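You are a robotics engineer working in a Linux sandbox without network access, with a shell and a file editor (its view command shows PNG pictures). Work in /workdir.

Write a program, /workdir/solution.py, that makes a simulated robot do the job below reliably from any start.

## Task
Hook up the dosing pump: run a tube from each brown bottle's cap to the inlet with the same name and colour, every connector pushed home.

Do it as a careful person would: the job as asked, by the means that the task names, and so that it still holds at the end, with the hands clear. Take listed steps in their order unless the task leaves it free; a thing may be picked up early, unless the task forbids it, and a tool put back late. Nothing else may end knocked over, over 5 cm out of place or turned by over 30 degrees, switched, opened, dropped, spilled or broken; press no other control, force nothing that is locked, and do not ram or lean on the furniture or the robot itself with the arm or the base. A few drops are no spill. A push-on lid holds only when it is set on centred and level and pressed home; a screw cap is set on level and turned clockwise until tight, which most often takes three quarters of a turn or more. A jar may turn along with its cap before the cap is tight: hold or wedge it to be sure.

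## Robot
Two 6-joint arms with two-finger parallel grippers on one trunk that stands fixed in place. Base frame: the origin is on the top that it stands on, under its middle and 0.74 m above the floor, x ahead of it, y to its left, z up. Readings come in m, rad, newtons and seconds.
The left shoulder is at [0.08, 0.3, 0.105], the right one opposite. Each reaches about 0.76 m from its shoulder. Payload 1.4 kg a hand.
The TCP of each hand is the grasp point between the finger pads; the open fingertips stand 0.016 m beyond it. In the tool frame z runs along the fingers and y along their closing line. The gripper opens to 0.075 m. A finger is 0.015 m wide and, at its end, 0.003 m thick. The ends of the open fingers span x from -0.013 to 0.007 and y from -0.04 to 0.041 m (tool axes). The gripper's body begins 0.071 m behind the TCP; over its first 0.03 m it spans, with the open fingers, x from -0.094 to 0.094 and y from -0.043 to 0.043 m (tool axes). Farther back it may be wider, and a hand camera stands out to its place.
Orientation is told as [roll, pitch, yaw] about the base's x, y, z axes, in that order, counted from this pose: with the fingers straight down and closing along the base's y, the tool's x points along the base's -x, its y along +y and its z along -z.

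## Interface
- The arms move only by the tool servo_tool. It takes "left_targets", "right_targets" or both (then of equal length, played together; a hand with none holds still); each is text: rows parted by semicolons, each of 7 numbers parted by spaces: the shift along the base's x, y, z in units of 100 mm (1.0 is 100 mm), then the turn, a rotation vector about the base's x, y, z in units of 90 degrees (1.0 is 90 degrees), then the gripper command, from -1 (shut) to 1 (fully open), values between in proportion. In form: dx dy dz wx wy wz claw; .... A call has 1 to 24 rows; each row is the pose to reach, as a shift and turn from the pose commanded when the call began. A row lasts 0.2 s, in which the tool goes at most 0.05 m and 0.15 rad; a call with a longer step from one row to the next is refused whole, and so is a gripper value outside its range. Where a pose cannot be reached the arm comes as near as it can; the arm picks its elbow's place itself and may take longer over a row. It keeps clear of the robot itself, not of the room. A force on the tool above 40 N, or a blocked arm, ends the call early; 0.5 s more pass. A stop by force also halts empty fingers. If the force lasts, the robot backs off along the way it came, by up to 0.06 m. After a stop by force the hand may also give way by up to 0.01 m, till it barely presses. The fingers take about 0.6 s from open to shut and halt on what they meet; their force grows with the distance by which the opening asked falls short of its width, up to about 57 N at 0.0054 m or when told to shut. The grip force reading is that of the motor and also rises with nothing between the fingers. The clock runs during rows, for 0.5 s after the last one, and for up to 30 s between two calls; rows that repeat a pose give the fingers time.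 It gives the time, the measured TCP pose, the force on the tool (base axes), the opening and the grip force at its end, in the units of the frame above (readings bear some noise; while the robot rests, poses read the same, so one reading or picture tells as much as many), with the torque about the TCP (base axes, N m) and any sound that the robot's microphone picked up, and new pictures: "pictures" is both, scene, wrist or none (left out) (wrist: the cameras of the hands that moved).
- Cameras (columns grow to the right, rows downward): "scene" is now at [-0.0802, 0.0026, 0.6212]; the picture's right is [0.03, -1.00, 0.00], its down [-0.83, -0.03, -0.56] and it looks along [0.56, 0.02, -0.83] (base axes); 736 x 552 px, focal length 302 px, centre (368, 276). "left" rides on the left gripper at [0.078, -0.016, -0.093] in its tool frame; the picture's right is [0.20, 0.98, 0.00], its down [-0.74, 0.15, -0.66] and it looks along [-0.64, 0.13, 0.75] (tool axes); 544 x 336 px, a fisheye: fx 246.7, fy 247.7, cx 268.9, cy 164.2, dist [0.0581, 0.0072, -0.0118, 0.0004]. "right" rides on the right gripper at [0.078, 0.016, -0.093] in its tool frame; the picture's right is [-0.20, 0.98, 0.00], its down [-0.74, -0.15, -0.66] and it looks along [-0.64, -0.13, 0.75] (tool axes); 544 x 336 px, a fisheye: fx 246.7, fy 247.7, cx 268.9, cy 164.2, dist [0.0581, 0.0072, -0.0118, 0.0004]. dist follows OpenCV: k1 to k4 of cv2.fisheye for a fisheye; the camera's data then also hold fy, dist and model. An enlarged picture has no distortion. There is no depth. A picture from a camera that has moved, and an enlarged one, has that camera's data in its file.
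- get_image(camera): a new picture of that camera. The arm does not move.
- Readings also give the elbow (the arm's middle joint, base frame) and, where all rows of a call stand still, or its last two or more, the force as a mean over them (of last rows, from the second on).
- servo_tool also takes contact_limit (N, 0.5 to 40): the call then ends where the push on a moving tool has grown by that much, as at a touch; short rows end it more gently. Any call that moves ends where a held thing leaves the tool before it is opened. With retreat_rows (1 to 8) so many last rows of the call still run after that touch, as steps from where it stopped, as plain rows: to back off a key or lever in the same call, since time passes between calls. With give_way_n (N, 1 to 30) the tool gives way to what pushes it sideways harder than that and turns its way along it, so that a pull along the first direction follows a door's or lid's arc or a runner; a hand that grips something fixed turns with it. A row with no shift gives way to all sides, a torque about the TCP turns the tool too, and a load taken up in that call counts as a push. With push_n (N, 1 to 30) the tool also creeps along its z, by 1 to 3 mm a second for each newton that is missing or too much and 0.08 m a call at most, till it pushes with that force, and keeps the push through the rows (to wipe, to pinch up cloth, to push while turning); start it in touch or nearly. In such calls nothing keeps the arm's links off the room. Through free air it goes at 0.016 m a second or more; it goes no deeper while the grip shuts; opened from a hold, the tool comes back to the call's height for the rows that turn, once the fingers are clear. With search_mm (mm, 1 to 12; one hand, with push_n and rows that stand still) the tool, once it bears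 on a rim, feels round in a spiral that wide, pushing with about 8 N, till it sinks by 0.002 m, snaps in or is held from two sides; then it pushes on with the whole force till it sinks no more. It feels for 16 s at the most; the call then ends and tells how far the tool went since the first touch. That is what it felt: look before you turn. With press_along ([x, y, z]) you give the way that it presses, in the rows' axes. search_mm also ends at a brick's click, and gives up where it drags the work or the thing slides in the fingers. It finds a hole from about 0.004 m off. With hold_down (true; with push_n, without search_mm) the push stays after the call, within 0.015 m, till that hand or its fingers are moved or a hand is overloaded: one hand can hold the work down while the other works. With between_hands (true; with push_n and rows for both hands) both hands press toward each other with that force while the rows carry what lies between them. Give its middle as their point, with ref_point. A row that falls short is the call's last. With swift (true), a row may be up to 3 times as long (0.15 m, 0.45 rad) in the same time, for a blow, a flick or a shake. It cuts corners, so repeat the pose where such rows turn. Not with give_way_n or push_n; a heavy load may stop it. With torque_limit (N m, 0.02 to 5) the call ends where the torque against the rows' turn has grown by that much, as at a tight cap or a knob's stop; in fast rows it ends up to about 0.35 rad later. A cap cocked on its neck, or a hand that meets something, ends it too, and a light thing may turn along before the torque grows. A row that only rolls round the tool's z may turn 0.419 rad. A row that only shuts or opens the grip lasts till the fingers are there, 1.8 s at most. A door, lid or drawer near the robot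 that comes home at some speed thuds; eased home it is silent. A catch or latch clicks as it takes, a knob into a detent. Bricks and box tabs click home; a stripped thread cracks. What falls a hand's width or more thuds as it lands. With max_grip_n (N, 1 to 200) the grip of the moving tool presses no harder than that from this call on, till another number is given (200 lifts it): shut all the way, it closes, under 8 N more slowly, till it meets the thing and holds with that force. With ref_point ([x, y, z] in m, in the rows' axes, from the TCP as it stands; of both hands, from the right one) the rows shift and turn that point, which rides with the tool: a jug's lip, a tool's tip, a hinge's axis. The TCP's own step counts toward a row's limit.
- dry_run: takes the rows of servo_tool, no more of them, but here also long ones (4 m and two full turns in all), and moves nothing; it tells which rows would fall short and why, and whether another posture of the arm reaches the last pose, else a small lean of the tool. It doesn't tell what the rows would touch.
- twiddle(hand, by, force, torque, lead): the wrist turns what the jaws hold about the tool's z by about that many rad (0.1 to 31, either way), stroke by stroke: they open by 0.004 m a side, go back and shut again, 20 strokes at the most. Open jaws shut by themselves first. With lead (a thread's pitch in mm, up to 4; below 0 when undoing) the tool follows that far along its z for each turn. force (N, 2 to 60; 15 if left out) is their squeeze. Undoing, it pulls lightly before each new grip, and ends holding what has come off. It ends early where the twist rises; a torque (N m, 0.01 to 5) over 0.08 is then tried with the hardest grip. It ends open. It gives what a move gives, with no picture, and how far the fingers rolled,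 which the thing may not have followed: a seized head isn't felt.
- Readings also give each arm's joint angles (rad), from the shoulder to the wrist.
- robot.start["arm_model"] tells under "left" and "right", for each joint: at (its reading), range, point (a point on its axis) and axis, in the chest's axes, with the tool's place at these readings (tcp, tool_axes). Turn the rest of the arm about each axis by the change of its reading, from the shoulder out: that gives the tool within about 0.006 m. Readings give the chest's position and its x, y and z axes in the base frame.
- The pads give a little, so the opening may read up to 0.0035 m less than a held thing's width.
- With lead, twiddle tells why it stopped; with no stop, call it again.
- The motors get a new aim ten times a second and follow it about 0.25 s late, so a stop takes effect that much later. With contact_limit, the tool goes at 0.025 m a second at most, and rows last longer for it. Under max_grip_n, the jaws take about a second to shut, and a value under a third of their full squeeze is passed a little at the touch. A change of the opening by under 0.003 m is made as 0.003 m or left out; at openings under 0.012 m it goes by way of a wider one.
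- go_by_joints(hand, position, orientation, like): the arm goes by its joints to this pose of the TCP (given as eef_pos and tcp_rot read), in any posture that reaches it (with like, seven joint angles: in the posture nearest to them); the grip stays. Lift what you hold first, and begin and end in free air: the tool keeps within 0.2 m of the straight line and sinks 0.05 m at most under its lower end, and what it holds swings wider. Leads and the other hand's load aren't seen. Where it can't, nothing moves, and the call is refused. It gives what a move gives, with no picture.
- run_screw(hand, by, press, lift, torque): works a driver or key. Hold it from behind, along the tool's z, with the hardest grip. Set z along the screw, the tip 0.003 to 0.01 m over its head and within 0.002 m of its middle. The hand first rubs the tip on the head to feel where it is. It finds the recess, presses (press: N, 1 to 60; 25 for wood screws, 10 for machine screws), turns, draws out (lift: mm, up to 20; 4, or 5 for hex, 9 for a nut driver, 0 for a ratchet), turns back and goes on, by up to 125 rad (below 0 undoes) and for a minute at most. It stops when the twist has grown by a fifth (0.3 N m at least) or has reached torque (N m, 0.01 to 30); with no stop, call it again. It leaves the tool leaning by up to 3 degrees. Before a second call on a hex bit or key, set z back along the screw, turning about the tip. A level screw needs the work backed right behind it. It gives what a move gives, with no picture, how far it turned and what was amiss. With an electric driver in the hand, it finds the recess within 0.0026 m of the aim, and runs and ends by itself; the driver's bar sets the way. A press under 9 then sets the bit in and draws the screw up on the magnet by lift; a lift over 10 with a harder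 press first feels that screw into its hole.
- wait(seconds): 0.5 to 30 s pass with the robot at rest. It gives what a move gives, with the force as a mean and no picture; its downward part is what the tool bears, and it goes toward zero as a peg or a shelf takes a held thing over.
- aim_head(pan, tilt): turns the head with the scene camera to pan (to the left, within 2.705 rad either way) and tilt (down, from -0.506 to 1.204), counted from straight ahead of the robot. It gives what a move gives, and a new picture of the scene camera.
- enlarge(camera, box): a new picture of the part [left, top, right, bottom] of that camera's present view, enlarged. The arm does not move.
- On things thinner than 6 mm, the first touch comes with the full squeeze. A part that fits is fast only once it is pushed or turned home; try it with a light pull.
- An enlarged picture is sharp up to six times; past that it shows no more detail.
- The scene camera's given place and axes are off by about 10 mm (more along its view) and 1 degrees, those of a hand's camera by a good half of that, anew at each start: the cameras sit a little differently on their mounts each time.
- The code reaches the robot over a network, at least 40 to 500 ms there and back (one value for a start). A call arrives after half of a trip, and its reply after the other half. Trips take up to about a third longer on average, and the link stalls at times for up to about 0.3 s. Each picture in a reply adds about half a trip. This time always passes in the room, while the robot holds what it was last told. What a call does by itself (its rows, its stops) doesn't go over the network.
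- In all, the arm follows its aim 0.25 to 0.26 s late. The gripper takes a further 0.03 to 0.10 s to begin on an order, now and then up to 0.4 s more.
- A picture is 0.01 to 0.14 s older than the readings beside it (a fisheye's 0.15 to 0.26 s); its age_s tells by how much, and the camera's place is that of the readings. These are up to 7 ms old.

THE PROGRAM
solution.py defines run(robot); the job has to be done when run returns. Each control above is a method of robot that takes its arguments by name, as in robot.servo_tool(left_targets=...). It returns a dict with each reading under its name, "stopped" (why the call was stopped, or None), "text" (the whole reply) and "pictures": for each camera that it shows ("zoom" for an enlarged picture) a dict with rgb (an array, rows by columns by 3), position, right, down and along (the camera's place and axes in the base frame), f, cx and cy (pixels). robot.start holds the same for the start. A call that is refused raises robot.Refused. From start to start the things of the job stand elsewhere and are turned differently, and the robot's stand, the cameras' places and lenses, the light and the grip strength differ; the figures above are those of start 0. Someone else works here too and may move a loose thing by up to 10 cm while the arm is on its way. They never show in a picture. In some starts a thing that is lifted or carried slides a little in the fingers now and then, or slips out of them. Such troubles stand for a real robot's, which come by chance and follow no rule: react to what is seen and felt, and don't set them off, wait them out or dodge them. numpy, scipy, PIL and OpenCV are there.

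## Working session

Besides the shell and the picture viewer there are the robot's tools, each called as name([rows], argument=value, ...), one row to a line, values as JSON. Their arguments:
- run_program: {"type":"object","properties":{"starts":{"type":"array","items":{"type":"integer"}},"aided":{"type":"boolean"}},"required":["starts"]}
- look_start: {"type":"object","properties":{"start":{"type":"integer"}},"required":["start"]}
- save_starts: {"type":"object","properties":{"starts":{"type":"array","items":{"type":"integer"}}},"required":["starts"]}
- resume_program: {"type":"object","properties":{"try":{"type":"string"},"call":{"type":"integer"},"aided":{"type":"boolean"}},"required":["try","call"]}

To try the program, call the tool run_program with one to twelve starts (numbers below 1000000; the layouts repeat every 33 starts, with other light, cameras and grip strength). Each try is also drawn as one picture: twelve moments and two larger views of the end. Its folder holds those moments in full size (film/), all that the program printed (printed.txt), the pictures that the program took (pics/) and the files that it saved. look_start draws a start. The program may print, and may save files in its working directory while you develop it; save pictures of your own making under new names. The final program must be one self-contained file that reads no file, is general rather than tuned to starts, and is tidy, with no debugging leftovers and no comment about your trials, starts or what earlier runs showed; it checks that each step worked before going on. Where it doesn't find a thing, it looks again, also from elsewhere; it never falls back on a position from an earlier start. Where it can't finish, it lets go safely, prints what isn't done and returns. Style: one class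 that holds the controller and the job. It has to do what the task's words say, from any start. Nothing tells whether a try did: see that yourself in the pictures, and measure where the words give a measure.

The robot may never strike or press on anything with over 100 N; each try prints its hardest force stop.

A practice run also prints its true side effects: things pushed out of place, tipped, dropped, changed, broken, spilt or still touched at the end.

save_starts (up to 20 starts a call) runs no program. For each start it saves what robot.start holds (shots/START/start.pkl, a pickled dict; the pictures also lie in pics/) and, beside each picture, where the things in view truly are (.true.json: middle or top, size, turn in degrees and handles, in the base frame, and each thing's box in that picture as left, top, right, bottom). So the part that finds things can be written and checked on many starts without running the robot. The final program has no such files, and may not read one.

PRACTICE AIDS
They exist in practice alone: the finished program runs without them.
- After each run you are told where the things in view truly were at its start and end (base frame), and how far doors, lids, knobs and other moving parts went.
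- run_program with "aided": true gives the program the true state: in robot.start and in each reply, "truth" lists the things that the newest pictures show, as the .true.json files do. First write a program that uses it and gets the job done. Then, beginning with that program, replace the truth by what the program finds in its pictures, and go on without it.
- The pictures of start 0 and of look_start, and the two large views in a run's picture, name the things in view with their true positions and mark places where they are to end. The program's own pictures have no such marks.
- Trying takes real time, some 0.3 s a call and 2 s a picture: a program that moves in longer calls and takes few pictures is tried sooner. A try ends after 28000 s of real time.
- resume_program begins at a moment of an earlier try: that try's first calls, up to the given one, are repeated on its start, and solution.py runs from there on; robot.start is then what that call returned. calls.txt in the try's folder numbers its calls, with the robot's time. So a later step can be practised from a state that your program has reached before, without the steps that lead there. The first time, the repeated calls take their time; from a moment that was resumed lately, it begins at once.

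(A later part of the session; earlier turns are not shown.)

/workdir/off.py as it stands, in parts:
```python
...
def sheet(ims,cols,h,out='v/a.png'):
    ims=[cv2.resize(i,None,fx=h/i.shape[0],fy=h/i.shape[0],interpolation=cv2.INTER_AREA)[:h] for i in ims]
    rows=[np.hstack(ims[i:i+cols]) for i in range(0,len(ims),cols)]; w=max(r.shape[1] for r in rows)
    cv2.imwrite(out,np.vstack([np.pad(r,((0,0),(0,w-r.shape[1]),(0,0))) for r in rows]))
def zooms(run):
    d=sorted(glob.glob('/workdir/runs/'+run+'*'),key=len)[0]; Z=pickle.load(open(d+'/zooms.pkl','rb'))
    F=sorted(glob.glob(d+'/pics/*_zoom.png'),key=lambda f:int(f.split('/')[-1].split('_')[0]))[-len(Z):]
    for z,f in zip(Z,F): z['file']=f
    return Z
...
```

run_program(starts=[104,111,112,113,114,115,116,117,118,119,120,121], aided=true)

```text
start 104: the program ran to its end; ended at 1245 s after 821 calls; force stops 1, the hardest at 40 N; side effects: none; picture: runs/073_start104/film.png
truly, at the start (base frame, m): feed tube middle [0.448, 0.019, 0.003]; tube connector middle [0.436, -0.228, 0.006], turned -3.0 degrees; tube connector middle [0.46, 0.266, 0.006], turned 177.0 degrees; feed tube middle [0.392, 0.038, 0.003]; tube connector middle [0.393, -0.209, 0.006], turned 0.0 degrees; tube connector middle [0.393, 0.285, 0.006], turned -180.0 degrees; feed tube middle [0.372, 0.09, 0.003]; tube connector middle [0.353, -0.156, 0.006], turned -4.0 degrees; tube connector middle [0.389, 0.337, 0.006], turned 174.0 degrees; feed tube middle [0.317, 0.097, 0.003]; tube connector middle [0.31, -0.15, 0.006], turned -2.0 degrees; tube connector middle [0.324, 0.344, 0.006], turned 178.0 degrees; catch bottle middle [0.35, -0.383, 0.046], turned 90.0 degrees; marine feed bottle middle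 [0.225, 0.295, 0.055], turned 90.0 degrees; catch bottle middle [0.35, -0.467, 0.046], turned 90.0 degrees; violet feed bottle middle [0.225, 0.215, 0.055], turned 90.0 degrees
truly, at the end (base frame, m): feed tube middle [0.317, -0.331, 0.068]; tube connector middle [0.225, -0.196, 0.115], turned -29.0 degrees; tube connector middle [0.482, -0.433, 0.006], turned 88.0 degrees; feed tube middle [0.311, 0.214, 0.167]; tube connector middle [0.231, 0.122, 0.086], turned -47.0 degrees; tube connector middle [0.226, 0.295, 0.113], turned -71.0 degrees; feed tube middle [0.304, 0.109, 0.164]; tube connector middle [0.227, 0.022, 0.086], turned -77.0 degrees; tube connector middle [0.226, 0.215, 0.113], turned -71.0 degrees; feed tube middle [0.308, -0.098, 0.135]; tube connector middle [0.225, -0.116, 0.113], turned -88.0 degrees; tube connector middle [0.226, -0.027, 0.086], turned -70.0 degrees; scent card middle [0.325, 0.525, 0.033], turned 90.0 degrees; square post middle [0.188, -0.445, 0.091], turned 90.0 degrees; yellow divider middle [0.355, 0.525, 0.03], turned 90.0 degrees; grooved liner middle [0.21, 0.525, 0.02], turned 90.0 degrees
giving up: no end of the tube is within reach
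not done: 1 of the four tubes are not hooked up

start 111: the program ran to its end; ended at 1036 s after 782 calls; force stops 0; side effects: none; picture: runs/073_start111/film.png
truly, at the start (base frame, m): feed tube middle [0.393, -0.063, 0.003]; tube connector middle [0.414, -0.309, 0.006], turned 5.0 degrees; tube connector middle [0.373, 0.183, 0.006], turned -175.0 degrees; feed tube middle [0.338, -0.008, 0.004]; tube connector middle [0.345, -0.255, 0.006], turned 0.0 degrees; tube connector middle [0.336, 0.238, 0.006], turned -178.0 degrees; feed tube middle [0.342, 0.087, 0.003]; tube connector middle [0.313, -0.158, 0.006], turned -5.0 degrees; tube connector middle [0.378, 0.331, 0.006], turned 173.0 degrees; feed tube middle [0.285, -0.024, 0.003]; tube connector middle [0.31, -0.27, 0.006], turned 6.0 degrees; tube connector middle [0.258, 0.222, 0.006], turned -174.0 degrees; catch bottle middle [0.3, -0.383, 0.046], turned 90.0 degrees; catch bottle middle [0.3, -0.467, 0.046], turned 90.0 degrees; marine feed bottle middle [0.175, 0.295, 0.055], turned 90.0 degrees; violet feed bottle middle [0.175, 0.215, 0.055], turned 90.0 degrees
truly, at the end (base frame, m): feed tube middle [0.262, 0.23, 0.155]; tube connector middle [0.186, 0.119, 0.086], turned -59.0 degrees; tube connector middle [0.175, 0.295, 0.113], turned -57.0 degrees; feed tube middle [0.266, 0.114, 0.141]; tube connector middle [0.186, 0.018, 0.086], turned -78.0 degrees; tube connector middle [0.176, 0.215, 0.113], turned -86.0 degrees; feed tube middle [0.249, -0.069, 0.171]; tube connector middle [0.176, -0.195, 0.113], turned -84.0 degrees; tube connector middle [0.186, 0.069, 0.087], turned -22.0 degrees; feed tube middle [0.267, -0.084, 0.134]; tube connector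 middle [0.176, -0.116, 0.113], turned -79.0 degrees; tube connector middle [0.186, -0.031, 0.086], turned -66.0 degrees; scent card middle [0.275, 0.525, 0.033], turned 90.0 degrees; yellow divider middle [0.305, 0.525, 0.03], turned 90.0 degrees; catch bottle middle [0.3, -0.467, 0.046], turned 90.0 degrees; yellow divider middle [0.335, 0.525, 0.03], turned 90.0 degrees
all tubes are hooked up

start 112: the program ran to its end; ended at 1227 s after 874 calls; force stops 0; side effects: none; picture: runs/073_start112/film.png
truly, at the start (base frame, m): feed tube middle [0.358, -0.039, 0.003]; tube connector middle [0.317, -0.281, 0.006], turned -8.0 degrees; tube connector middle [0.41, 0.202, 0.006], turned 170.0 degrees; feed tube middle [0.377, -0.049, 0.003]; tube connector middle [0.386, -0.293, 0.006], turned -15.0 degrees; tube connector middle [0.347, 0.195, 0.006], turned 177.0 degrees; feed tube middle [0.321, 0.039, 0.004]; tube connector middle [0.374, -0.2, 0.006], turned 12.0 degrees; tube connector middle [0.309, 0.281, 0.006], turned 175.0 degrees; feed tube middle [0.247, 0.013, 0.003]; tube connector middle [0.245, -0.234, 0.006], turned 0.0 degrees; tube connector middle [0.248, 0.26, 0.006], turned 180.0 degrees; catch bottle middle [0.3, -0.383, 0.046], turned 90.0 degrees; catch bottle middle [0.3, -0.467, 0.046], turned 90.0 degrees; marine feed bottle middle [0.175, 0.295, 0.055], turned 90.0 degrees; violet feed bottle middle [0.175, 0.215, 0.055], turned 90.0 degrees
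truly, at the end (base frame, m): feed tube middle [0.25, -0.05, 0.087]; tube connector middle [0.175, -0.115, 0.113], turned -76.0 degrees; tube connector middle [0.179, -0.027, 0.086], turned -57.0 degrees; feed tube middle [0.244, -0.05, 0.12]; tube connector middle [0.176, -0.195, 0.113], turned -48.0 degrees; tube connector middle [0.174, 0.073, 0.086], turned -38.0 degrees; feed tube middle [0.257, 0.101, 0.137]; tube connector middle [0.177, 0.023, 0.086], turned -76.0 degrees; tube connector middle [0.175, 0.215, 0.113], turned -97.0 degrees; feed tube middle [0.256, 0.209, 0.163]; tube connector middle [0.171, 0.122, 0.087], turned -55.0 degrees; tube connector middle [0.176, 0.295, 0.113], turned -67.0 degrees; catch bottle middle [0.3, -0.467, 0.046], turned 90.0 degrees; scent card middle [0.275, 0.525, 0.033], turned 90.0 degrees; yellow divider middle [0.305, 0.525, 0.03], turned 90.0 degrees; yellow divider middle [0.335, 0.525, 0.03], turned 90.0 degrees
the right hand has lost its connector
all tubes are hooked up

start 113: the program ran to its end; ended at 1071 s after 807 calls; force stops 1, the hardest at 40 N; side effects: none; picture: runs/073_start113/film.png
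truly, at the start (base frame, m): feed tube middle [0.38, -0.023, 0.003]; tube connector middle [0.39, -0.269, 0.006], turned 2.0 degrees; tube connector middle [0.371, 0.224, 0.006], turned -178.0 degrees; feed tube middle [0.274, 0.007, 0.004]; tube connector middle [0.366, -0.218, 0.006], turned 32.0 degrees; tube connector middle [0.235, 0.249, 0.006], turned 179.0 degrees; feed tube middle [0.292, 0.009, 0.004]; tube connector middle [0.273, -0.232, 0.006], turned -17.0 degrees; tube connector middle [0.309, 0.251, 0.006], turned 164.0 degrees; feed tube middle [0.303, 0.084, 0.003]; tube connector middle [0.242, -0.155, 0.006], turned -10.0 degrees; tube connector middle [0.355, 0.326, 0.006], turned 169.0 degrees; catch bottle middle [0.3, -0.383, 0.046], turned 90.0 degrees; catch bottle middle [0.3, -0.467, 0.046], turned 90.0 degrees; marine feed bottle middle [0.175, 0.295, 0.055], turned 90.0 degrees; violet feed bottle middle [0.175, 0.215, 0.055], turned 90.0 degrees
truly, at the end (base frame, m): feed tube middle [0.253, 0.219, 0.161]; tube connector middle [0.164, 0.121, 0.086], turned -59.0 degrees; tube connector middle [0.176, 0.295, 0.113], turned -67.0 degrees; feed tube middle [0.228, -0.04, 0.176]; tube connector middle [0.175, -0.195, 0.113], turned -40.0 degrees; tube connector middle [0.162, 0.072, 0.086], turned -38.0 degrees; feed tube middle [0.254, -0.071, 0.132]; tube connector middle [0.175, -0.115, 0.113], turned -80.0 degrees; tube connector middle [0.159, -0.028, 0.086], turned -57.0 degrees; feed tube middle [0.249, 0.097, 0.148]; tube connector middle [0.16, 0.021, 0.086], turned -80.0 degrees; tube connector middle [0.175, 0.215, 0.113], turned -77.0 degrees; scent card middle [0.275, 0.525, 0.033], turned 90.0 degrees; catch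 bottle middle [0.3, -0.467, 0.046], turned 90.0 degrees; yellow divider middle [0.305, 0.525, 0.03], turned 90.0 degrees; yellow divider middle [0.335, 0.525, 0.03], turned 90.0 degrees
all tubes are hooked up

start 114: the program ran to its end; ended at 1207 s after 792 calls; force stops 0; side effects: none; picture: runs/073_start114/film.png
truly, at the start (base frame, m): feed tube middle [0.403, 0.024, 0.003]; tube connector middle [0.408, -0.223, 0.006], turned 1.0 degrees; tube connector middle [0.399, 0.271, 0.006], turned -179.0 degrees; feed tube middle [0.356, 0.063, 0.003]; tube connector middle [0.354, -0.184, 0.006], turned 0.0 degrees; tube connector middle [0.358, 0.31, 0.006], turned 180.0 degrees; feed tube middle [0.314, 0.05, 0.003]; tube connector middle [0.304, -0.195, 0.006], turned -7.0 degrees; tube connector middle [0.309, 0.296, 0.006], turned 180.0 degrees; feed tube middle [0.279, -0.051, 0.004]; tube connector middle [0.228, -0.292, 0.006], turned -11.0 degrees; tube connector middle [0.354, 0.182, 0.009], turned 154.0 degrees; catch bottle middle [0.3, -0.383, 0.046], turned 90.0 degrees; catch bottle middle [0.3, -0.467, 0.046], turned 90.0 degrees; marine feed bottle middle [0.175, 0.295, 0.055], turned 90.0 degrees; thumb nut middle [0.185, -0.385, 0.033], turned 90.0 degrees
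truly, at the end (base frame, m): feed tube middle [0.241, 0.212, 0.178]; tube connector middle [0.153, 0.123, 0.086], turned -50.0 degrees; tube connector middle [0.176, 0.295, 0.113], turned -70.0 degrees; feed tube middle [0.226, -0.049, 0.182]; tube connector middle [0.176, -0.195, 0.113], turned -50.0 degrees; tube connector middle [0.155, 0.073, 0.086], turned -50.0 degrees; feed tube middle [0.239, 0.094, 0.173]; tube connector middle [0.158, 0.023, 0.087], turned -77.0 degrees; tube connector middle [0.176, 0.215, 0.113], turned -90.0 degrees; feed tube middle [0.255, -0.071, 0.122]; tube connector middle [0.175, -0.115, 0.113], turned -70.0 degrees; tube connector middle [0.161, -0.026, 0.086], turned -69.0 degrees; scent card middle [0.275, 0.525, 0.033], turned 90.0 degrees; yellow divider middle [0.305, 0.525, 0.03], turned 90.0 degrees; yellow divider middle [0.335, 0.525, 0.03], turned 90.0 degrees; catch bottle middle [0.3, -0.467, 0.046], turned 90.0 degrees
all tubes are hooked up

start 115: the program ran to its end; ended at 1545 s after 1005 calls; force stops 0; side effects: none; picture: runs/073_start115/film.png
truly, at the start (base frame, m): feed tube middle [0.401, -0.004, 0.003]; tube connector middle [0.392, -0.251, 0.006], turned -2.0 degrees; tube connector middle [0.412, 0.242, 0.006], turned 178.0 degrees; feed tube middle [0.339, -0.017, 0.003]; tube connector middle [0.335, -0.264, 0.006], turned -1.0 degrees; tube connector middle [0.344, 0.23, 0.006], turned 179.0 degrees; feed tube middle [0.304, 0.086, 0.003]; tube connector middle [0.305, -0.161, 0.006], turned 0.0 degrees; tube connector middle [0.301, 0.333, 0.006], turned -180.0 degrees; feed tube middle [0.263, -0.02, 0.003]; tube connector middle [0.257, -0.267, 0.006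], turned -1.0 degrees; tube connector middle [0.268, 0.227, 0.006], turned 179.0 degrees; catch bottle middle [0.3, -0.383, 0.046], turned 90.0 degrees; catch bottle middle [0.3, -0.467, 0.046], turned 90.0 degrees; marine feed bottle middle [0.175, 0.295, 0.055], turned 90.0 degrees; black divider middle [0.395, 0.525, 0.03], turned 90.0 degrees
truly, at the end (base frame, m): feed tube middle [0.27, 0.23, 0.134]; tube connector middle [0.192, 0.126, 0.086], turned -60.0 degrees; tube connector middle [0.176, 0.295, 0.113], turned -69.0 degrees; feed tube middle [0.256, -0.048, 0.145]; tube connector middle [0.175, -0.195, 0.113], turned -50.0 degrees; tube connector middle [0.191, 0.076, 0.086], turned -40.0 degrees; feed tube middle [0.266, 0.106, 0.118]; tube connector middle [0.191, 0.026, 0.086], turned -88.0 degrees; tube connector middle [0.175, 0.215, 0.113], turned -89.0 degrees; feed tube middle [0.267, -0.084, 0.122]; tube connector middle [0.175, -0.115, 0.113], turned -80.0 degrees; tube connector middle [0.19, -0.024, 0.086], turned -59.0 degrees; scent card middle [0.275, 0.525, 0.033], turned 90.0 degrees; yellow divider middle [0.305, 0.525, 0.03], turned 90.0 degrees; yellow divider middle [0.335, 0.525, 0.03], turned 90.0 degrees; black divider middle [0.365, 0.525, 0.03], turned 90.0 degrees
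all tubes are hooked up

start 116: the program ran to its end; ended at 1134 s after 837 calls; force stops 0; side effects: none; picture: runs/073_start116/film.png
truly, at the start (base frame, m): feed tube middle [0.403, -0.021, 0.003]; tube connector middle [0.384, -0.267, 0.006], turned -4.0 degrees; tube connector middle [0.422, 0.226, 0.006], turned 176.0 degrees; feed tube middle [0.372, 0.055, 0.003]; tube connector middle [0.343, -0.19, 0.006], turned -8.0 degrees; tube connector middle [0.402, 0.301, 0.006], turned 173.0 degrees; feed tube middle [0.288, 0.132, 0.004]; tube connector middle [0.362, -0.1, 0.006], turned 18.0 degrees; tube connector middle [0.275, 0.368, 0.006], turned 164.0 degrees; feed tube middle [0.31, 0.068, 0.003]; tube connector middle [0.239, -0.168, 0.006], turned -17.0 degrees; tube connector middle [0.352, 0.311, 0.006], turned 177.0 degrees; catch bottle middle [0.3, -0.383, 0.046], turned 90.0 degrees; catch bottle middle [0.3, -0.467, 0.046], turned 90.0 degrees; marine feed bottle middle [0.175, 0.295, 0.055], turned 90.0 degrees; black divider middle [0.395, 0.525, 0.03], turned 90.0 degrees
truly, at the end (base frame, m): feed tube middle [0.238, -0.046, 0.178]; tube connector middle [0.176, -0.195, 0.113], turned -40.0 degrees; tube connector middle [0.175, 0.075, 0.086], turned -71.0 degrees; feed tube middle [0.262, 0.215, 0.157]; tube connector middle [0.176, 0.125, 0.086], turned -59.0 degrees; tube connector middle [0.176, 0.295, 0.113], turned -71.0 degrees; feed tube middle [0.258, -0.086, 0.117]; tube connector middle [0.175, -0.115, 0.113], turned -79.0 degrees; tube connector middle [0.175, -0.025, 0.086], turned -60.0 degrees; feed tube middle [0.257, 0.101, 0.147]; tube connector middle [0.175, 0.025, 0.086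], turned -78.0 degrees; tube connector middle [0.176, 0.215, 0.113], turned -80.0 degrees; scent card middle [0.275, 0.525, 0.033], turned 90.0 degrees; yellow divider middle [0.305, 0.525, 0.03], turned 90.0 degrees; yellow divider middle [0.335, 0.525, 0.03], turned 90.0 degrees; black divider middle [0.365, 0.525, 0.03], turned 90.0 degrees
all tubes are hooked up

start 117: the program ran to its end; ended at 1130 s after 810 calls; force stops 0; side effects: none; picture: runs/073_start117/film.png
truly, at the start (base frame, m): feed tube middle [0.404, 0.072, 0.003]; tube connector middle [0.418, -0.175, 0.006], turned 3.0 degrees; tube connector middle [0.391, 0.319, 0.006], turned -178.0 degrees; feed tube middle [0.377, -0.021, 0.003]; tube connector middle [0.334, -0.263, 0.006], turned -8.0 degrees; tube connector middle [0.466, 0.206, -0.004], turned 151.0 degrees; feed tube middle [0.28, 0.095, 0.003]; tube connector middle [0.273, -0.151, 0.006], turned -5.0 degrees; tube connector middle [0.279, 0.342, 0.006], turned 177.0 degrees; feed tube middle [0.261, -0.039, 0.003]; tube connector middle [0.251, -0.282, 0.006], turned -14.0 degrees; tube connector middle [0.26, 0.205, 0.006], turned 173.0 degrees; catch bottle middle [0.3, -0.383, 0.046], turned 90.0 degrees; catch bottle middle [0.3, -0.467, 0.046], turned 90.0 degrees; marine feed bottle middle [0.175, 0.295, 0.055], turned 90.0 degrees; violet feed bottle middle [0.175, 0.215, 0.055], turned 90.0 degrees
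truly, at the end (base frame, m): feed tube middle [0.246, 0.218, 0.181]; tube connector middle [0.169, 0.126, 0.086], turned -60.0 degrees; tube connector middle [0.176, 0.295, 0.113], turned -56.0 degrees; feed tube middle [0.242, -0.052, 0.164]; tube connector middle [0.176, -0.195, 0.113], turned -50.0 degrees; tube connector middle [0.172, 0.076, 0.086], turned -37.0 degrees; feed tube middle [0.249, 0.103, 0.173]; tube connector middle [0.175, 0.026, 0.086], turned -79.0 degrees; tube connector middle [0.176, 0.215, 0.113], turned -86.0 degrees; feed tube middle [0.238, -0.086, 0.16]; tube connector middle [0.175, -0.115, 0.113], turned -81.0 degrees; tube connector middle [0.178, -0.024, 0.086], turned -66.0 degrees; scent card middle [0.275, 0.525, 0.033], turned 90.0 degrees; catch bottle middle [0.3, -0.467, 0.046], turned 90.0 degrees; yellow divider middle [0.305, 0.525, 0.03], turned 90.0 degrees; yellow divider middle [0.335, 0.525, 0.03], turned 90.0 degrees
all tubes are hooked up

start 118: the program ran to its end; ended at 1310 s after 849 calls; force stops 0; side effects: none; picture: runs/073_start118/film.png
truly, at the start (base frame, m): feed tube middle [0.441, -0.03, 0.003]; tube connector middle [0.463, -0.276, 0.006], turned 5.0 degrees; tube connector middle [0.42, 0.216, 0.006], turned -175.0 degrees; feed tube middle [0.352, -0.061, 0.003]; tube connector middle [0.326, -0.307, 0.006], turned -6.0 degrees; tube connector middle [0.379, 0.184, 0.006], turned 174.0 degrees; feed tube middle [0.392, 0.097, 0.003]; tube connector middle [0.362, -0.148, 0.006], turned -7.0 degrees; tube connector middle [0.421, 0.343, 0.006], turned 173.0 degrees; feed tube middle [0.297, 0.007, 0.003]; tube connector middle [0.287, -0.24, 0.006],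 turned -2.0 degrees; tube connector middle [0.305, 0.254, 0.006], turned 178.0 degrees; catch bottle middle [0.35, -0.383, 0.046], turned 90.0 degrees; marine feed bottle middle [0.225, 0.295, 0.055], turned 90.0 degrees; catch bottle middle [0.35, -0.467, 0.046], turned 90.0 degrees; violet feed bottle middle [0.225, 0.215, 0.055], turned 90.0 degrees
truly, at the end (base frame, m): feed tube middle [0.308, 0.118, 0.138]; tube connector middle [0.219, 0.026, 0.086], turned -87.0 degrees; tube connector middle [0.226, 0.215, 0.113], turned -69.0 degrees; feed tube middle [0.304, -0.054, 0.111]; tube connector middle [0.225, -0.115, 0.113], turned -87.0 degrees; tube connector middle [0.223, -0.024, 0.086], turned -49.0 degrees; feed tube middle [0.293, -0.062, 0.125]; tube connector middle [0.225, -0.195, 0.113], turned -37.0 degrees; tube connector middle [0.215, 0.076, 0.086], turned -69.0 degrees; feed tube middle [0.293, 0.205, 0.18]; tube connector middle [0.211, 0.126, 0.086], turned -47.0 degrees; tube connector middle [0.226, 0.295, 0.113], turned -69.0 degrees; square post middle [0.188, -0.445, 0.091], turned 90.0 degrees; scent card middle [0.325, 0.525, 0.033], turned 90.0 degrees; catch bottle middle [0.35, -0.467, 0.046], turned 90.0 degrees; yellow divider middle [0.355, 0.525, 0.03], turned 90.0 degrees
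all tubes are hooked up

start 119: the program ran to its end; ended at 1174 s after 802 calls; force stops 0; side effects: none; picture: runs/073_start119/film.png
truly, at the start (base frame, m): feed tube middle [0.361, -0.026, 0.003]; tube connector middle [0.398, -0.27, 0.006], turned 8.0 degrees; tube connector middle [0.326, 0.219, 0.006], turned -172.0 degrees; feed tube middle [0.247, -0.012, 0.003]; tube connector middle [0.278, -0.256, 0.006], turned 8.0 degrees; tube connector middle [0.235, 0.235, 0.006], turned -179.0 degrees; feed tube middle [0.311, 0.048, 0.003]; tube connector middle [0.318, -0.199, 0.006], turned 2.0 degrees; tube connector middle [0.302, 0.295, 0.006], turned -178.0 degrees; feed tube middle [0.263, 0.091, 0.003]; tube connector middle [0.289, -0.154, 0.006], turned 9.0 degrees; tube connector middle [0.252, 0.338, 0.006], turned -179.0 degrees; catch bottle middle [0.3, -0.383, 0.046], turned 90.0 degrees; catch bottle middle [0.3, -0.467, 0.046], turned 90.0 degrees; marine feed bottle middle [0.175, 0.295, 0.055], turned 90.0 degrees; black divider middle [0.395, 0.525, 0.03], turned 90.0 degrees
truly, at the end (base frame, m): feed tube middle [0.252, -0.052, 0.125]; tube connector middle [0.176, -0.195, 0.113], turned -47.0 degrees; tube connector middle [0.178, 0.075, 0.086], turned -73.0 degrees; feed tube middle [0.254, -0.056, 0.099]; tube connector middle [0.176, -0.115, 0.113], turned -76.0 degrees; tube connector middle [0.178, -0.025, 0.086], turned -62.0 degrees; feed tube middle [0.258, 0.106, 0.129]; tube connector middle [0.178, 0.024, 0.086], turned -87.0 degrees; tube connector middle [0.175, 0.215, 0.113], turned -82.0 degrees; feed tube middle [0.254, 0.198, 0.174]; tube connector middle [0.177, 0.124, 0.086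], turned -57.0 degrees; tube connector middle [0.176, 0.295, 0.113], turned -72.0 degrees; scent card middle [0.275, 0.525, 0.033], turned 90.0 degrees; yellow divider middle [0.305, 0.525, 0.03], turned 90.0 degrees; yellow divider middle [0.335, 0.525, 0.03], turned 90.0 degrees; black divider middle [0.365, 0.525, 0.03], turned 90.0 degrees
all tubes are hooked up

start 120: the program ran to its end; ended at 1136 s after 865 calls; force stops 0; side effects: none; picture: runs/073_start120/film.png
truly, at the start (base frame, m): feed tube middle [0.364, -0.046, 0.004]; tube connector middle [0.312, -0.284, 0.006], turned -5.0 degrees; tube connector middle [0.4, 0.193, 0.006], turned -175.0 degrees; feed tube middle [0.344, 0.049, 0.003]; tube connector middle [0.381, -0.191, 0.006], turned 20.0 degrees; tube connector middle [0.344, 0.294, 0.006], turned -179.0 degrees; feed tube middle [0.304, 0.027, 0.003]; tube connector middle [0.297, -0.219, 0.006], turned -4.0 degrees; tube connector middle [0.305, 0.274, 0.006], turned 180.0 degrees; feed tube middle [0.279, -0.03, 0.003]; tube connector middle [0.274, -0.277, 0.006], turned -1.0 degrees; tube connector middle [0.283, 0.217, 0.006], turned 179.0 degrees; catch bottle middle [0.3, -0.383, 0.046], turned 90.0 degrees; catch bottle middle [0.3, -0.467, 0.046], turned 90.0 degrees; marine feed bottle middle [0.175, 0.295, 0.055], turned 90.0 degrees; violet feed bottle middle [0.175, 0.215, 0.055], turned 90.0 degrees
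truly, at the end (base frame, m): feed tube middle [0.235, -0.042, 0.179]; tube connector middle [0.175, -0.195, 0.113], turned -39.0 degrees; tube connector middle [0.179, 0.076, 0.086], turned -38.0 degrees; feed tube middle [0.257, 0.224, 0.171]; tube connector middle [0.179, 0.125, 0.087], turned -57.0 degrees; tube connector middle [0.176, 0.295, 0.113], turned -67.0 degrees; feed tube middle [0.257, 0.114, 0.164]; tube connector middle [0.178, 0.026, 0.086], turned -69.0 degrees; tube connector middle [0.175, 0.215, 0.113], turned -87.0 degrees; feed tube middle [0.258, -0.08, 0.111]; tube connector middle [0.175, -0.115, 0.113], turned -68.0 degrees; tube connector middle [0.178, -0.024, 0.087], turned -78.0 degrees; scent card middle [0.275, 0.525, 0.033], turned 90.0 degrees; yellow divider middle [0.305, 0.525, 0.03], turned 90.0 degrees; yellow divider middle [0.335, 0.525, 0.03], turned 90.0 degrees; catch bottle middle [0.3, -0.467, 0.046], turned 90.0 degrees
all tubes are hooked up

start 121: the program ran to its end; ended at 1114 s after 816 calls; force stops 0; side effects: none; picture: runs/073_start121/film.png
truly, at the start (base frame, m): feed tube middle [0.413, 0.008, 0.003]; tube connector middle [0.416, -0.239, 0.006], turned 1.0 degrees; tube connector middle [0.411, 0.255, 0.006], turned -179.0 degrees; feed tube middle [0.383, 0.092, 0.003]; tube connector middle [0.403, -0.154, 0.006], turned 5.0 degrees; tube connector middle [0.364, 0.338, 0.006], turned -175.0 degrees; feed tube middle [0.331, 0.031, 0.003]; tube connector middle [0.344, -0.216, 0.006], turned 3.0 degrees; tube connector middle [0.317, 0.278, 0.006], turned -177.0 degrees; feed tube middle [0.267, -0.021, 0.003]; tube connector middle [0.264, -0.268, 0.006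], turned -1.0 degrees; tube connector middle [0.269, 0.226, 0.006], turned 179.0 degrees; catch bottle middle [0.3, -0.383, 0.046], turned 90.0 degrees; catch bottle middle [0.3, -0.467, 0.046], turned 90.0 degrees; marine feed bottle middle [0.175, 0.295, 0.055], turned 90.0 degrees; violet feed bottle middle [0.175, 0.215, 0.055], turned 90.0 degrees
truly, at the end (base frame, m): feed tube middle [0.243, 0.22, 0.178]; tube connector middle [0.156, 0.128, 0.086], turned -62.0 degrees; tube connector middle [0.176, 0.295, 0.113], turned -65.0 degrees; feed tube middle [0.228, -0.044, 0.174]; tube connector middle [0.176, -0.195, 0.113], turned -32.0 degrees; tube connector middle [0.152, 0.078, 0.086], turned -45.0 degrees; feed tube middle [0.237, 0.096, 0.169]; tube connector middle [0.148, 0.028, 0.086], turned -82.0 degrees; tube connector middle [0.176, 0.215, 0.113], turned -74.0 degrees; feed tube middle [0.247, -0.062, 0.134]; tube connector middle [0.175, -0.115, 0.113], turned -82.0 degrees; tube connector middle [0.144, -0.022, 0.086], turned -55.0 degrees; scent card middle [0.275, 0.525, 0.033], turned 90.0 degrees; yellow divider middle [0.305, 0.525, 0.03], turned 90.0 degrees; yellow divider middle [0.335, 0.525, 0.03], turned 90.0 degrees; black divider middle [0.365, 0.525, 0.03], turned 90.0 degrees
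all tubes are hooked up
```

```bash
cd /workdir && grep -n -v -e 'press ' -e 'sight' -e rocked -e 'bear_down' -e 'set_on' -e 'tip-hole' runs/073_start104/log.txt | tail -62 | cut -c1-210
```

```text
192: 530   829     felt 4 from (511.8 -229.7 4.1) to (501.7 -230.2 2.1) level -3.9 F [ 2.1  0.6 -0.7]
193: 539   841   inspect right True ('(-0.4 0.7 14.1)', 21.8, 0.1, 0.91) w 0.0105
194: 539   841 --- step 16
195: 540   841   pump (-0.5 0.0) (-0.1 -0.0) [([0.235, 0.047, 0.039], 88.0)]
196: 543   848 plug left inlet (230.2 81.5 78.0) az 200
197: 546   853   inspect left True ('(1.4 1.3 15.8)', 18.6, 0.3, 0.92) w 0.0103
208: 572   880     on hole (-0.3 0.2 -1.7) F [-0.4 -1.3  3.6]
211: 575   885    TXT heard: snap
217: 579   890   insert True
218: 582   895 --- step 17
219: 585   902 plug right cap (230.3 -190.8 104.0) az 220
220: 588   905   inspect right True ('(-0.8 0.5 15.0)', 21.9, 0.2, 0.92) w 0.0105
232: 609   926     on hole (-0.4 0.0 0.3) F [0.4 0.7 0.5]
235: 612   931    TXT heard: snap
241: 616   937   insert True
242: 622   947   pump (0.0 0.0) (0.0 0.0) []
243: 624   947 open [] 2
244: 624   947 --- step 18
245: 626   947 survey (392.4 295.1)90/0.7/r99 (398.0 -201.6)-88/0.9/r36
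246: 626   947 pick left (392.4 295.1 5.9) True score 0.0120 open 0.020 roll 0.00 room 99.0
247: 637   965   closing; apex off (-0.9 1.3 0.3) z -0.5 F [-1.2  0.5 -0.1]
248: 641   971   -> True w 0.0105
249: 641   971 --- step 19
250: 648   995 lay_out left (437.4 -120.0)
251: 649   995 survey *(447.9 -130.3)-84/1.0/r49
252: 649   995 pick right (447.9 -130.3 6.0) True score 0.0108 open 0.023 roll 0.00 room 48.5
253: 664  1015   closing; apex off (0.8 0.0 -1.9) z -2.3 F [-0.6 -0.5 -0.5]
254: 668  1021   -> True w 0.0108
255: 671  1030   span 0.482 [0.8 0.  0. ] [-0.6  0.1  0.2]
256: 672  1031 share True
257: 672  1031 --- step 20
258: 675  1038   inspect right True ('(4.1 0.7 12.8)', 65.2, -0.2, 0.96) w 0.0105
259: 675  1038 swing right 25 (501.4 -230.4 1.0)
261: 686  1054     felt 4 from (511.2 -230.6 4.4) to (499.1 -230.6 1.3) level -1.9 F [ 2.5 -0.3  0.5]
262: 696  1067   inspect right True ('(1.4 0.7 15.0)', 19.6, -0.1, 0.97) w 0.0103
263: 696  1067 --- step 21
264: 700  1076   inspect left True ('(2.0 1.0 12.8)', 62.8, -0.0, 0.91) w 0.0105
265: 700  1076 swing left 14 (504.1 315.9 -0.1)
267: 710  1089     felt 4 from (513.5 316.3 3.5) to (500.6 316.4 2.6) level -0.7 F [2.8 0.6 0.5]
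268: 720  1102   inspect left True ('(-1.7 -0.3 14.9)', 12.2, 0.2, 0.94) w 0.0105
269: 720  1102 --- step 22
270: 721  1102   pump (0.2 -0.0) (-0.8 0.0) [([0.235, 0.047, 0.039], 88.0)]
271: 723  1110    TXT heard: pop
272: 724  1110 plug right inlet (231.0 132.5 78.0) az 200
273: 727  1115   inspect right True ('(1.4 0.8 15.8)', 20.1, -0.0, 0.96) w 0.0103
284: 756  1145     on hole (-0.1 -0.1 -1.4) F [0.1 0.2 1.8]
287: 759  1150    TXT heard: snap
292: 762  1155   insert True
293: 765  1160 --- step 23
294: 766  1165    TXT heard: thud
295: 768  1168 plug left cap (224.5 308.8 104.0) az 180
296: 771  1172   inspect left True ('(-2.8 0.8 16.0)', 12.2, 0.1, 0.93) w 0.0105
307: 788  1189     on hole (0.2 0.4 -1.7) F [ 0.6 -0.9  3.2]
310: 791  1193    TXT heard: snap
316: 795  1199   insert True
317: 801  1208   pump (-1.6 -0.3) (1.0 -0.3) []
318: 803  1208 SAY open ['(229.4 81.2 78.0)'] 1
319: 803  1208 --- step 24
320: 805  1208 survey 
321: 821  1244 SAY search []
322: 821  1244 SAY giving up: no end of the tube is within reach
323: 821  1244 SAY not done: 1 of the four tubes are not hooked up
```

View /workdir/runs/073_start104/film.png

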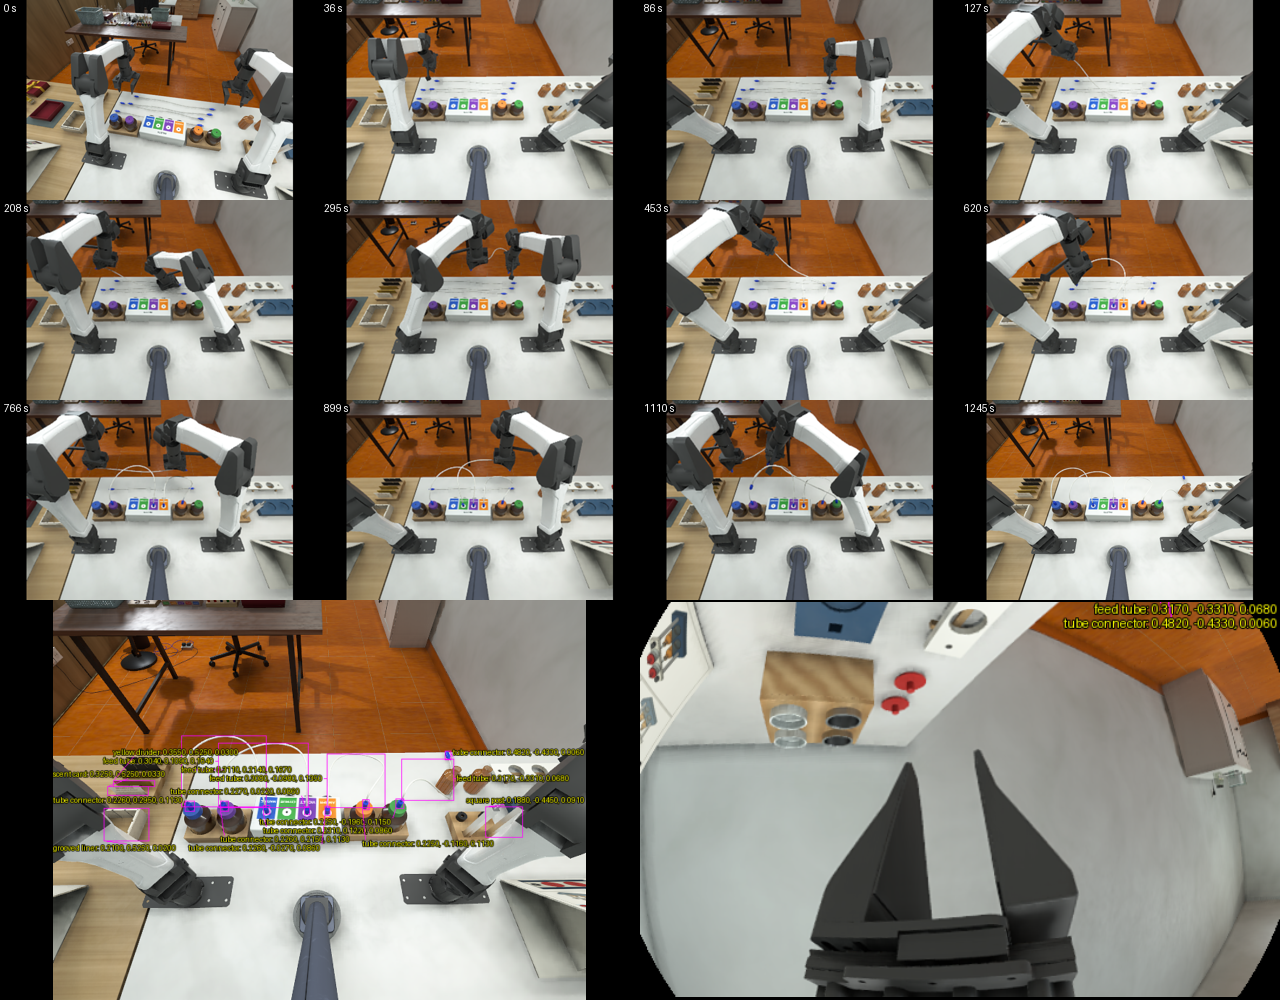

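```bash
cd /workdir && python3 - <<'E'
from off import *
Z=zooms('073_start104'); ims=[cv2.imread(z['file']) for z in Z if z['n'] in (623,624,649,721)]
f=cv2.imread(glob.glob('runs/073_start104/film/10_*')[0]); print(f.shape); ims.append(f[:330,150:590])
for z in Z:
    if z['n'] in (624,649,721):
        for t in z['truth']:
            if t['name']=='feed tube': print(z['n'],t['centre'],t['corners'],t['top_z'])
sheet(ims[1:],2,520)
E
```

```text
(400, 640, 3)
624 [0.28, -0.044, 0.189] [[0.229, 0.073, 0.103], [0.226, -0.195, 0.13], [0.229, -0.193, 0.149], [0.305, 0.042, 0.21]] 0.222
624 [0.393, 0.038, 0.003] [[0.393, 0.268, 0.006], [0.393, -0.192, 0.006], [0.393, -0.192, 0.006], [0.393, 0.268, 0.006]] 0.006
624 [0.291, 0.103, 0.19] [[0.227, 0.215, 0.13], [0.227, 0.022, 0.103], [0.333, 0.036, 0.214], [0.317, 0.168, 0.216]] 0.224
624 [0.308, -0.098, 0.137] [[0.226, -0.116, 0.13], [0.365, -0.157, 0.125], [0.372, -0.073, 0.127], [0.226, -0.027, 0.103]] 0.161
649 [0.28, -0.044, 0.189] [[0.229, 0.073, 0.103], [0.226, -0.195, 0.13], [0.229, -0.193, 0.149], [0.305, 0.042, 0.21]] 0.222
649 [0.432, 0.091, 0.061] [[0.443, 0.29, 0.158], [0.442, -0.122, 0.006], [0.442, -0.122, 0.006], [0.443, 0.29, 0.158]] 0.161
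649 [0.291, 0.103, 0.19] [[0.227, 0.215, 0.13], [0.227, 0.022, 0.103], [0.333, 0.036, 0.214], [0.317, 0.168, 0.216]] 0.224
649 [0.308, -0.098, 0.135] [[0.226, -0.116, 0.13], [0.364, -0.156, 0.121], [0.372, -0.072, 0.123], [0.226, -0.027, 0.103]] 0.16
721 [0.28, -0.044, 0.189] [[0.229, 0.073, 0.103], [0.226, -0.195, 0.13], [0.229, -0.193, 0.149], [0.305, 0.042, 0.21]] 0.222
721 [0.504, 0.225, 0.165] [[0.414, 0.09, 0.178], [0.421, 0.084, 0.156], [0.58, 0.292, 0.158], [0.512, 0.315, 0.068]] 0.205
721 [0.292, 0.103, 0.189] [[0.227, 0.215, 0.13], [0.227, 0.022, 0.103], [0.334, 0.037, 0.213], [0.317, 0.168, 0.216]] 0.223
721 [0.308, -0.098, 0.135] [[0.226, -0.116, 0.13], [0.364, -0.156, 0.121], [0.372, -0.072, 0.123], [0.226, -0.027, 0.103]] 0.16
```

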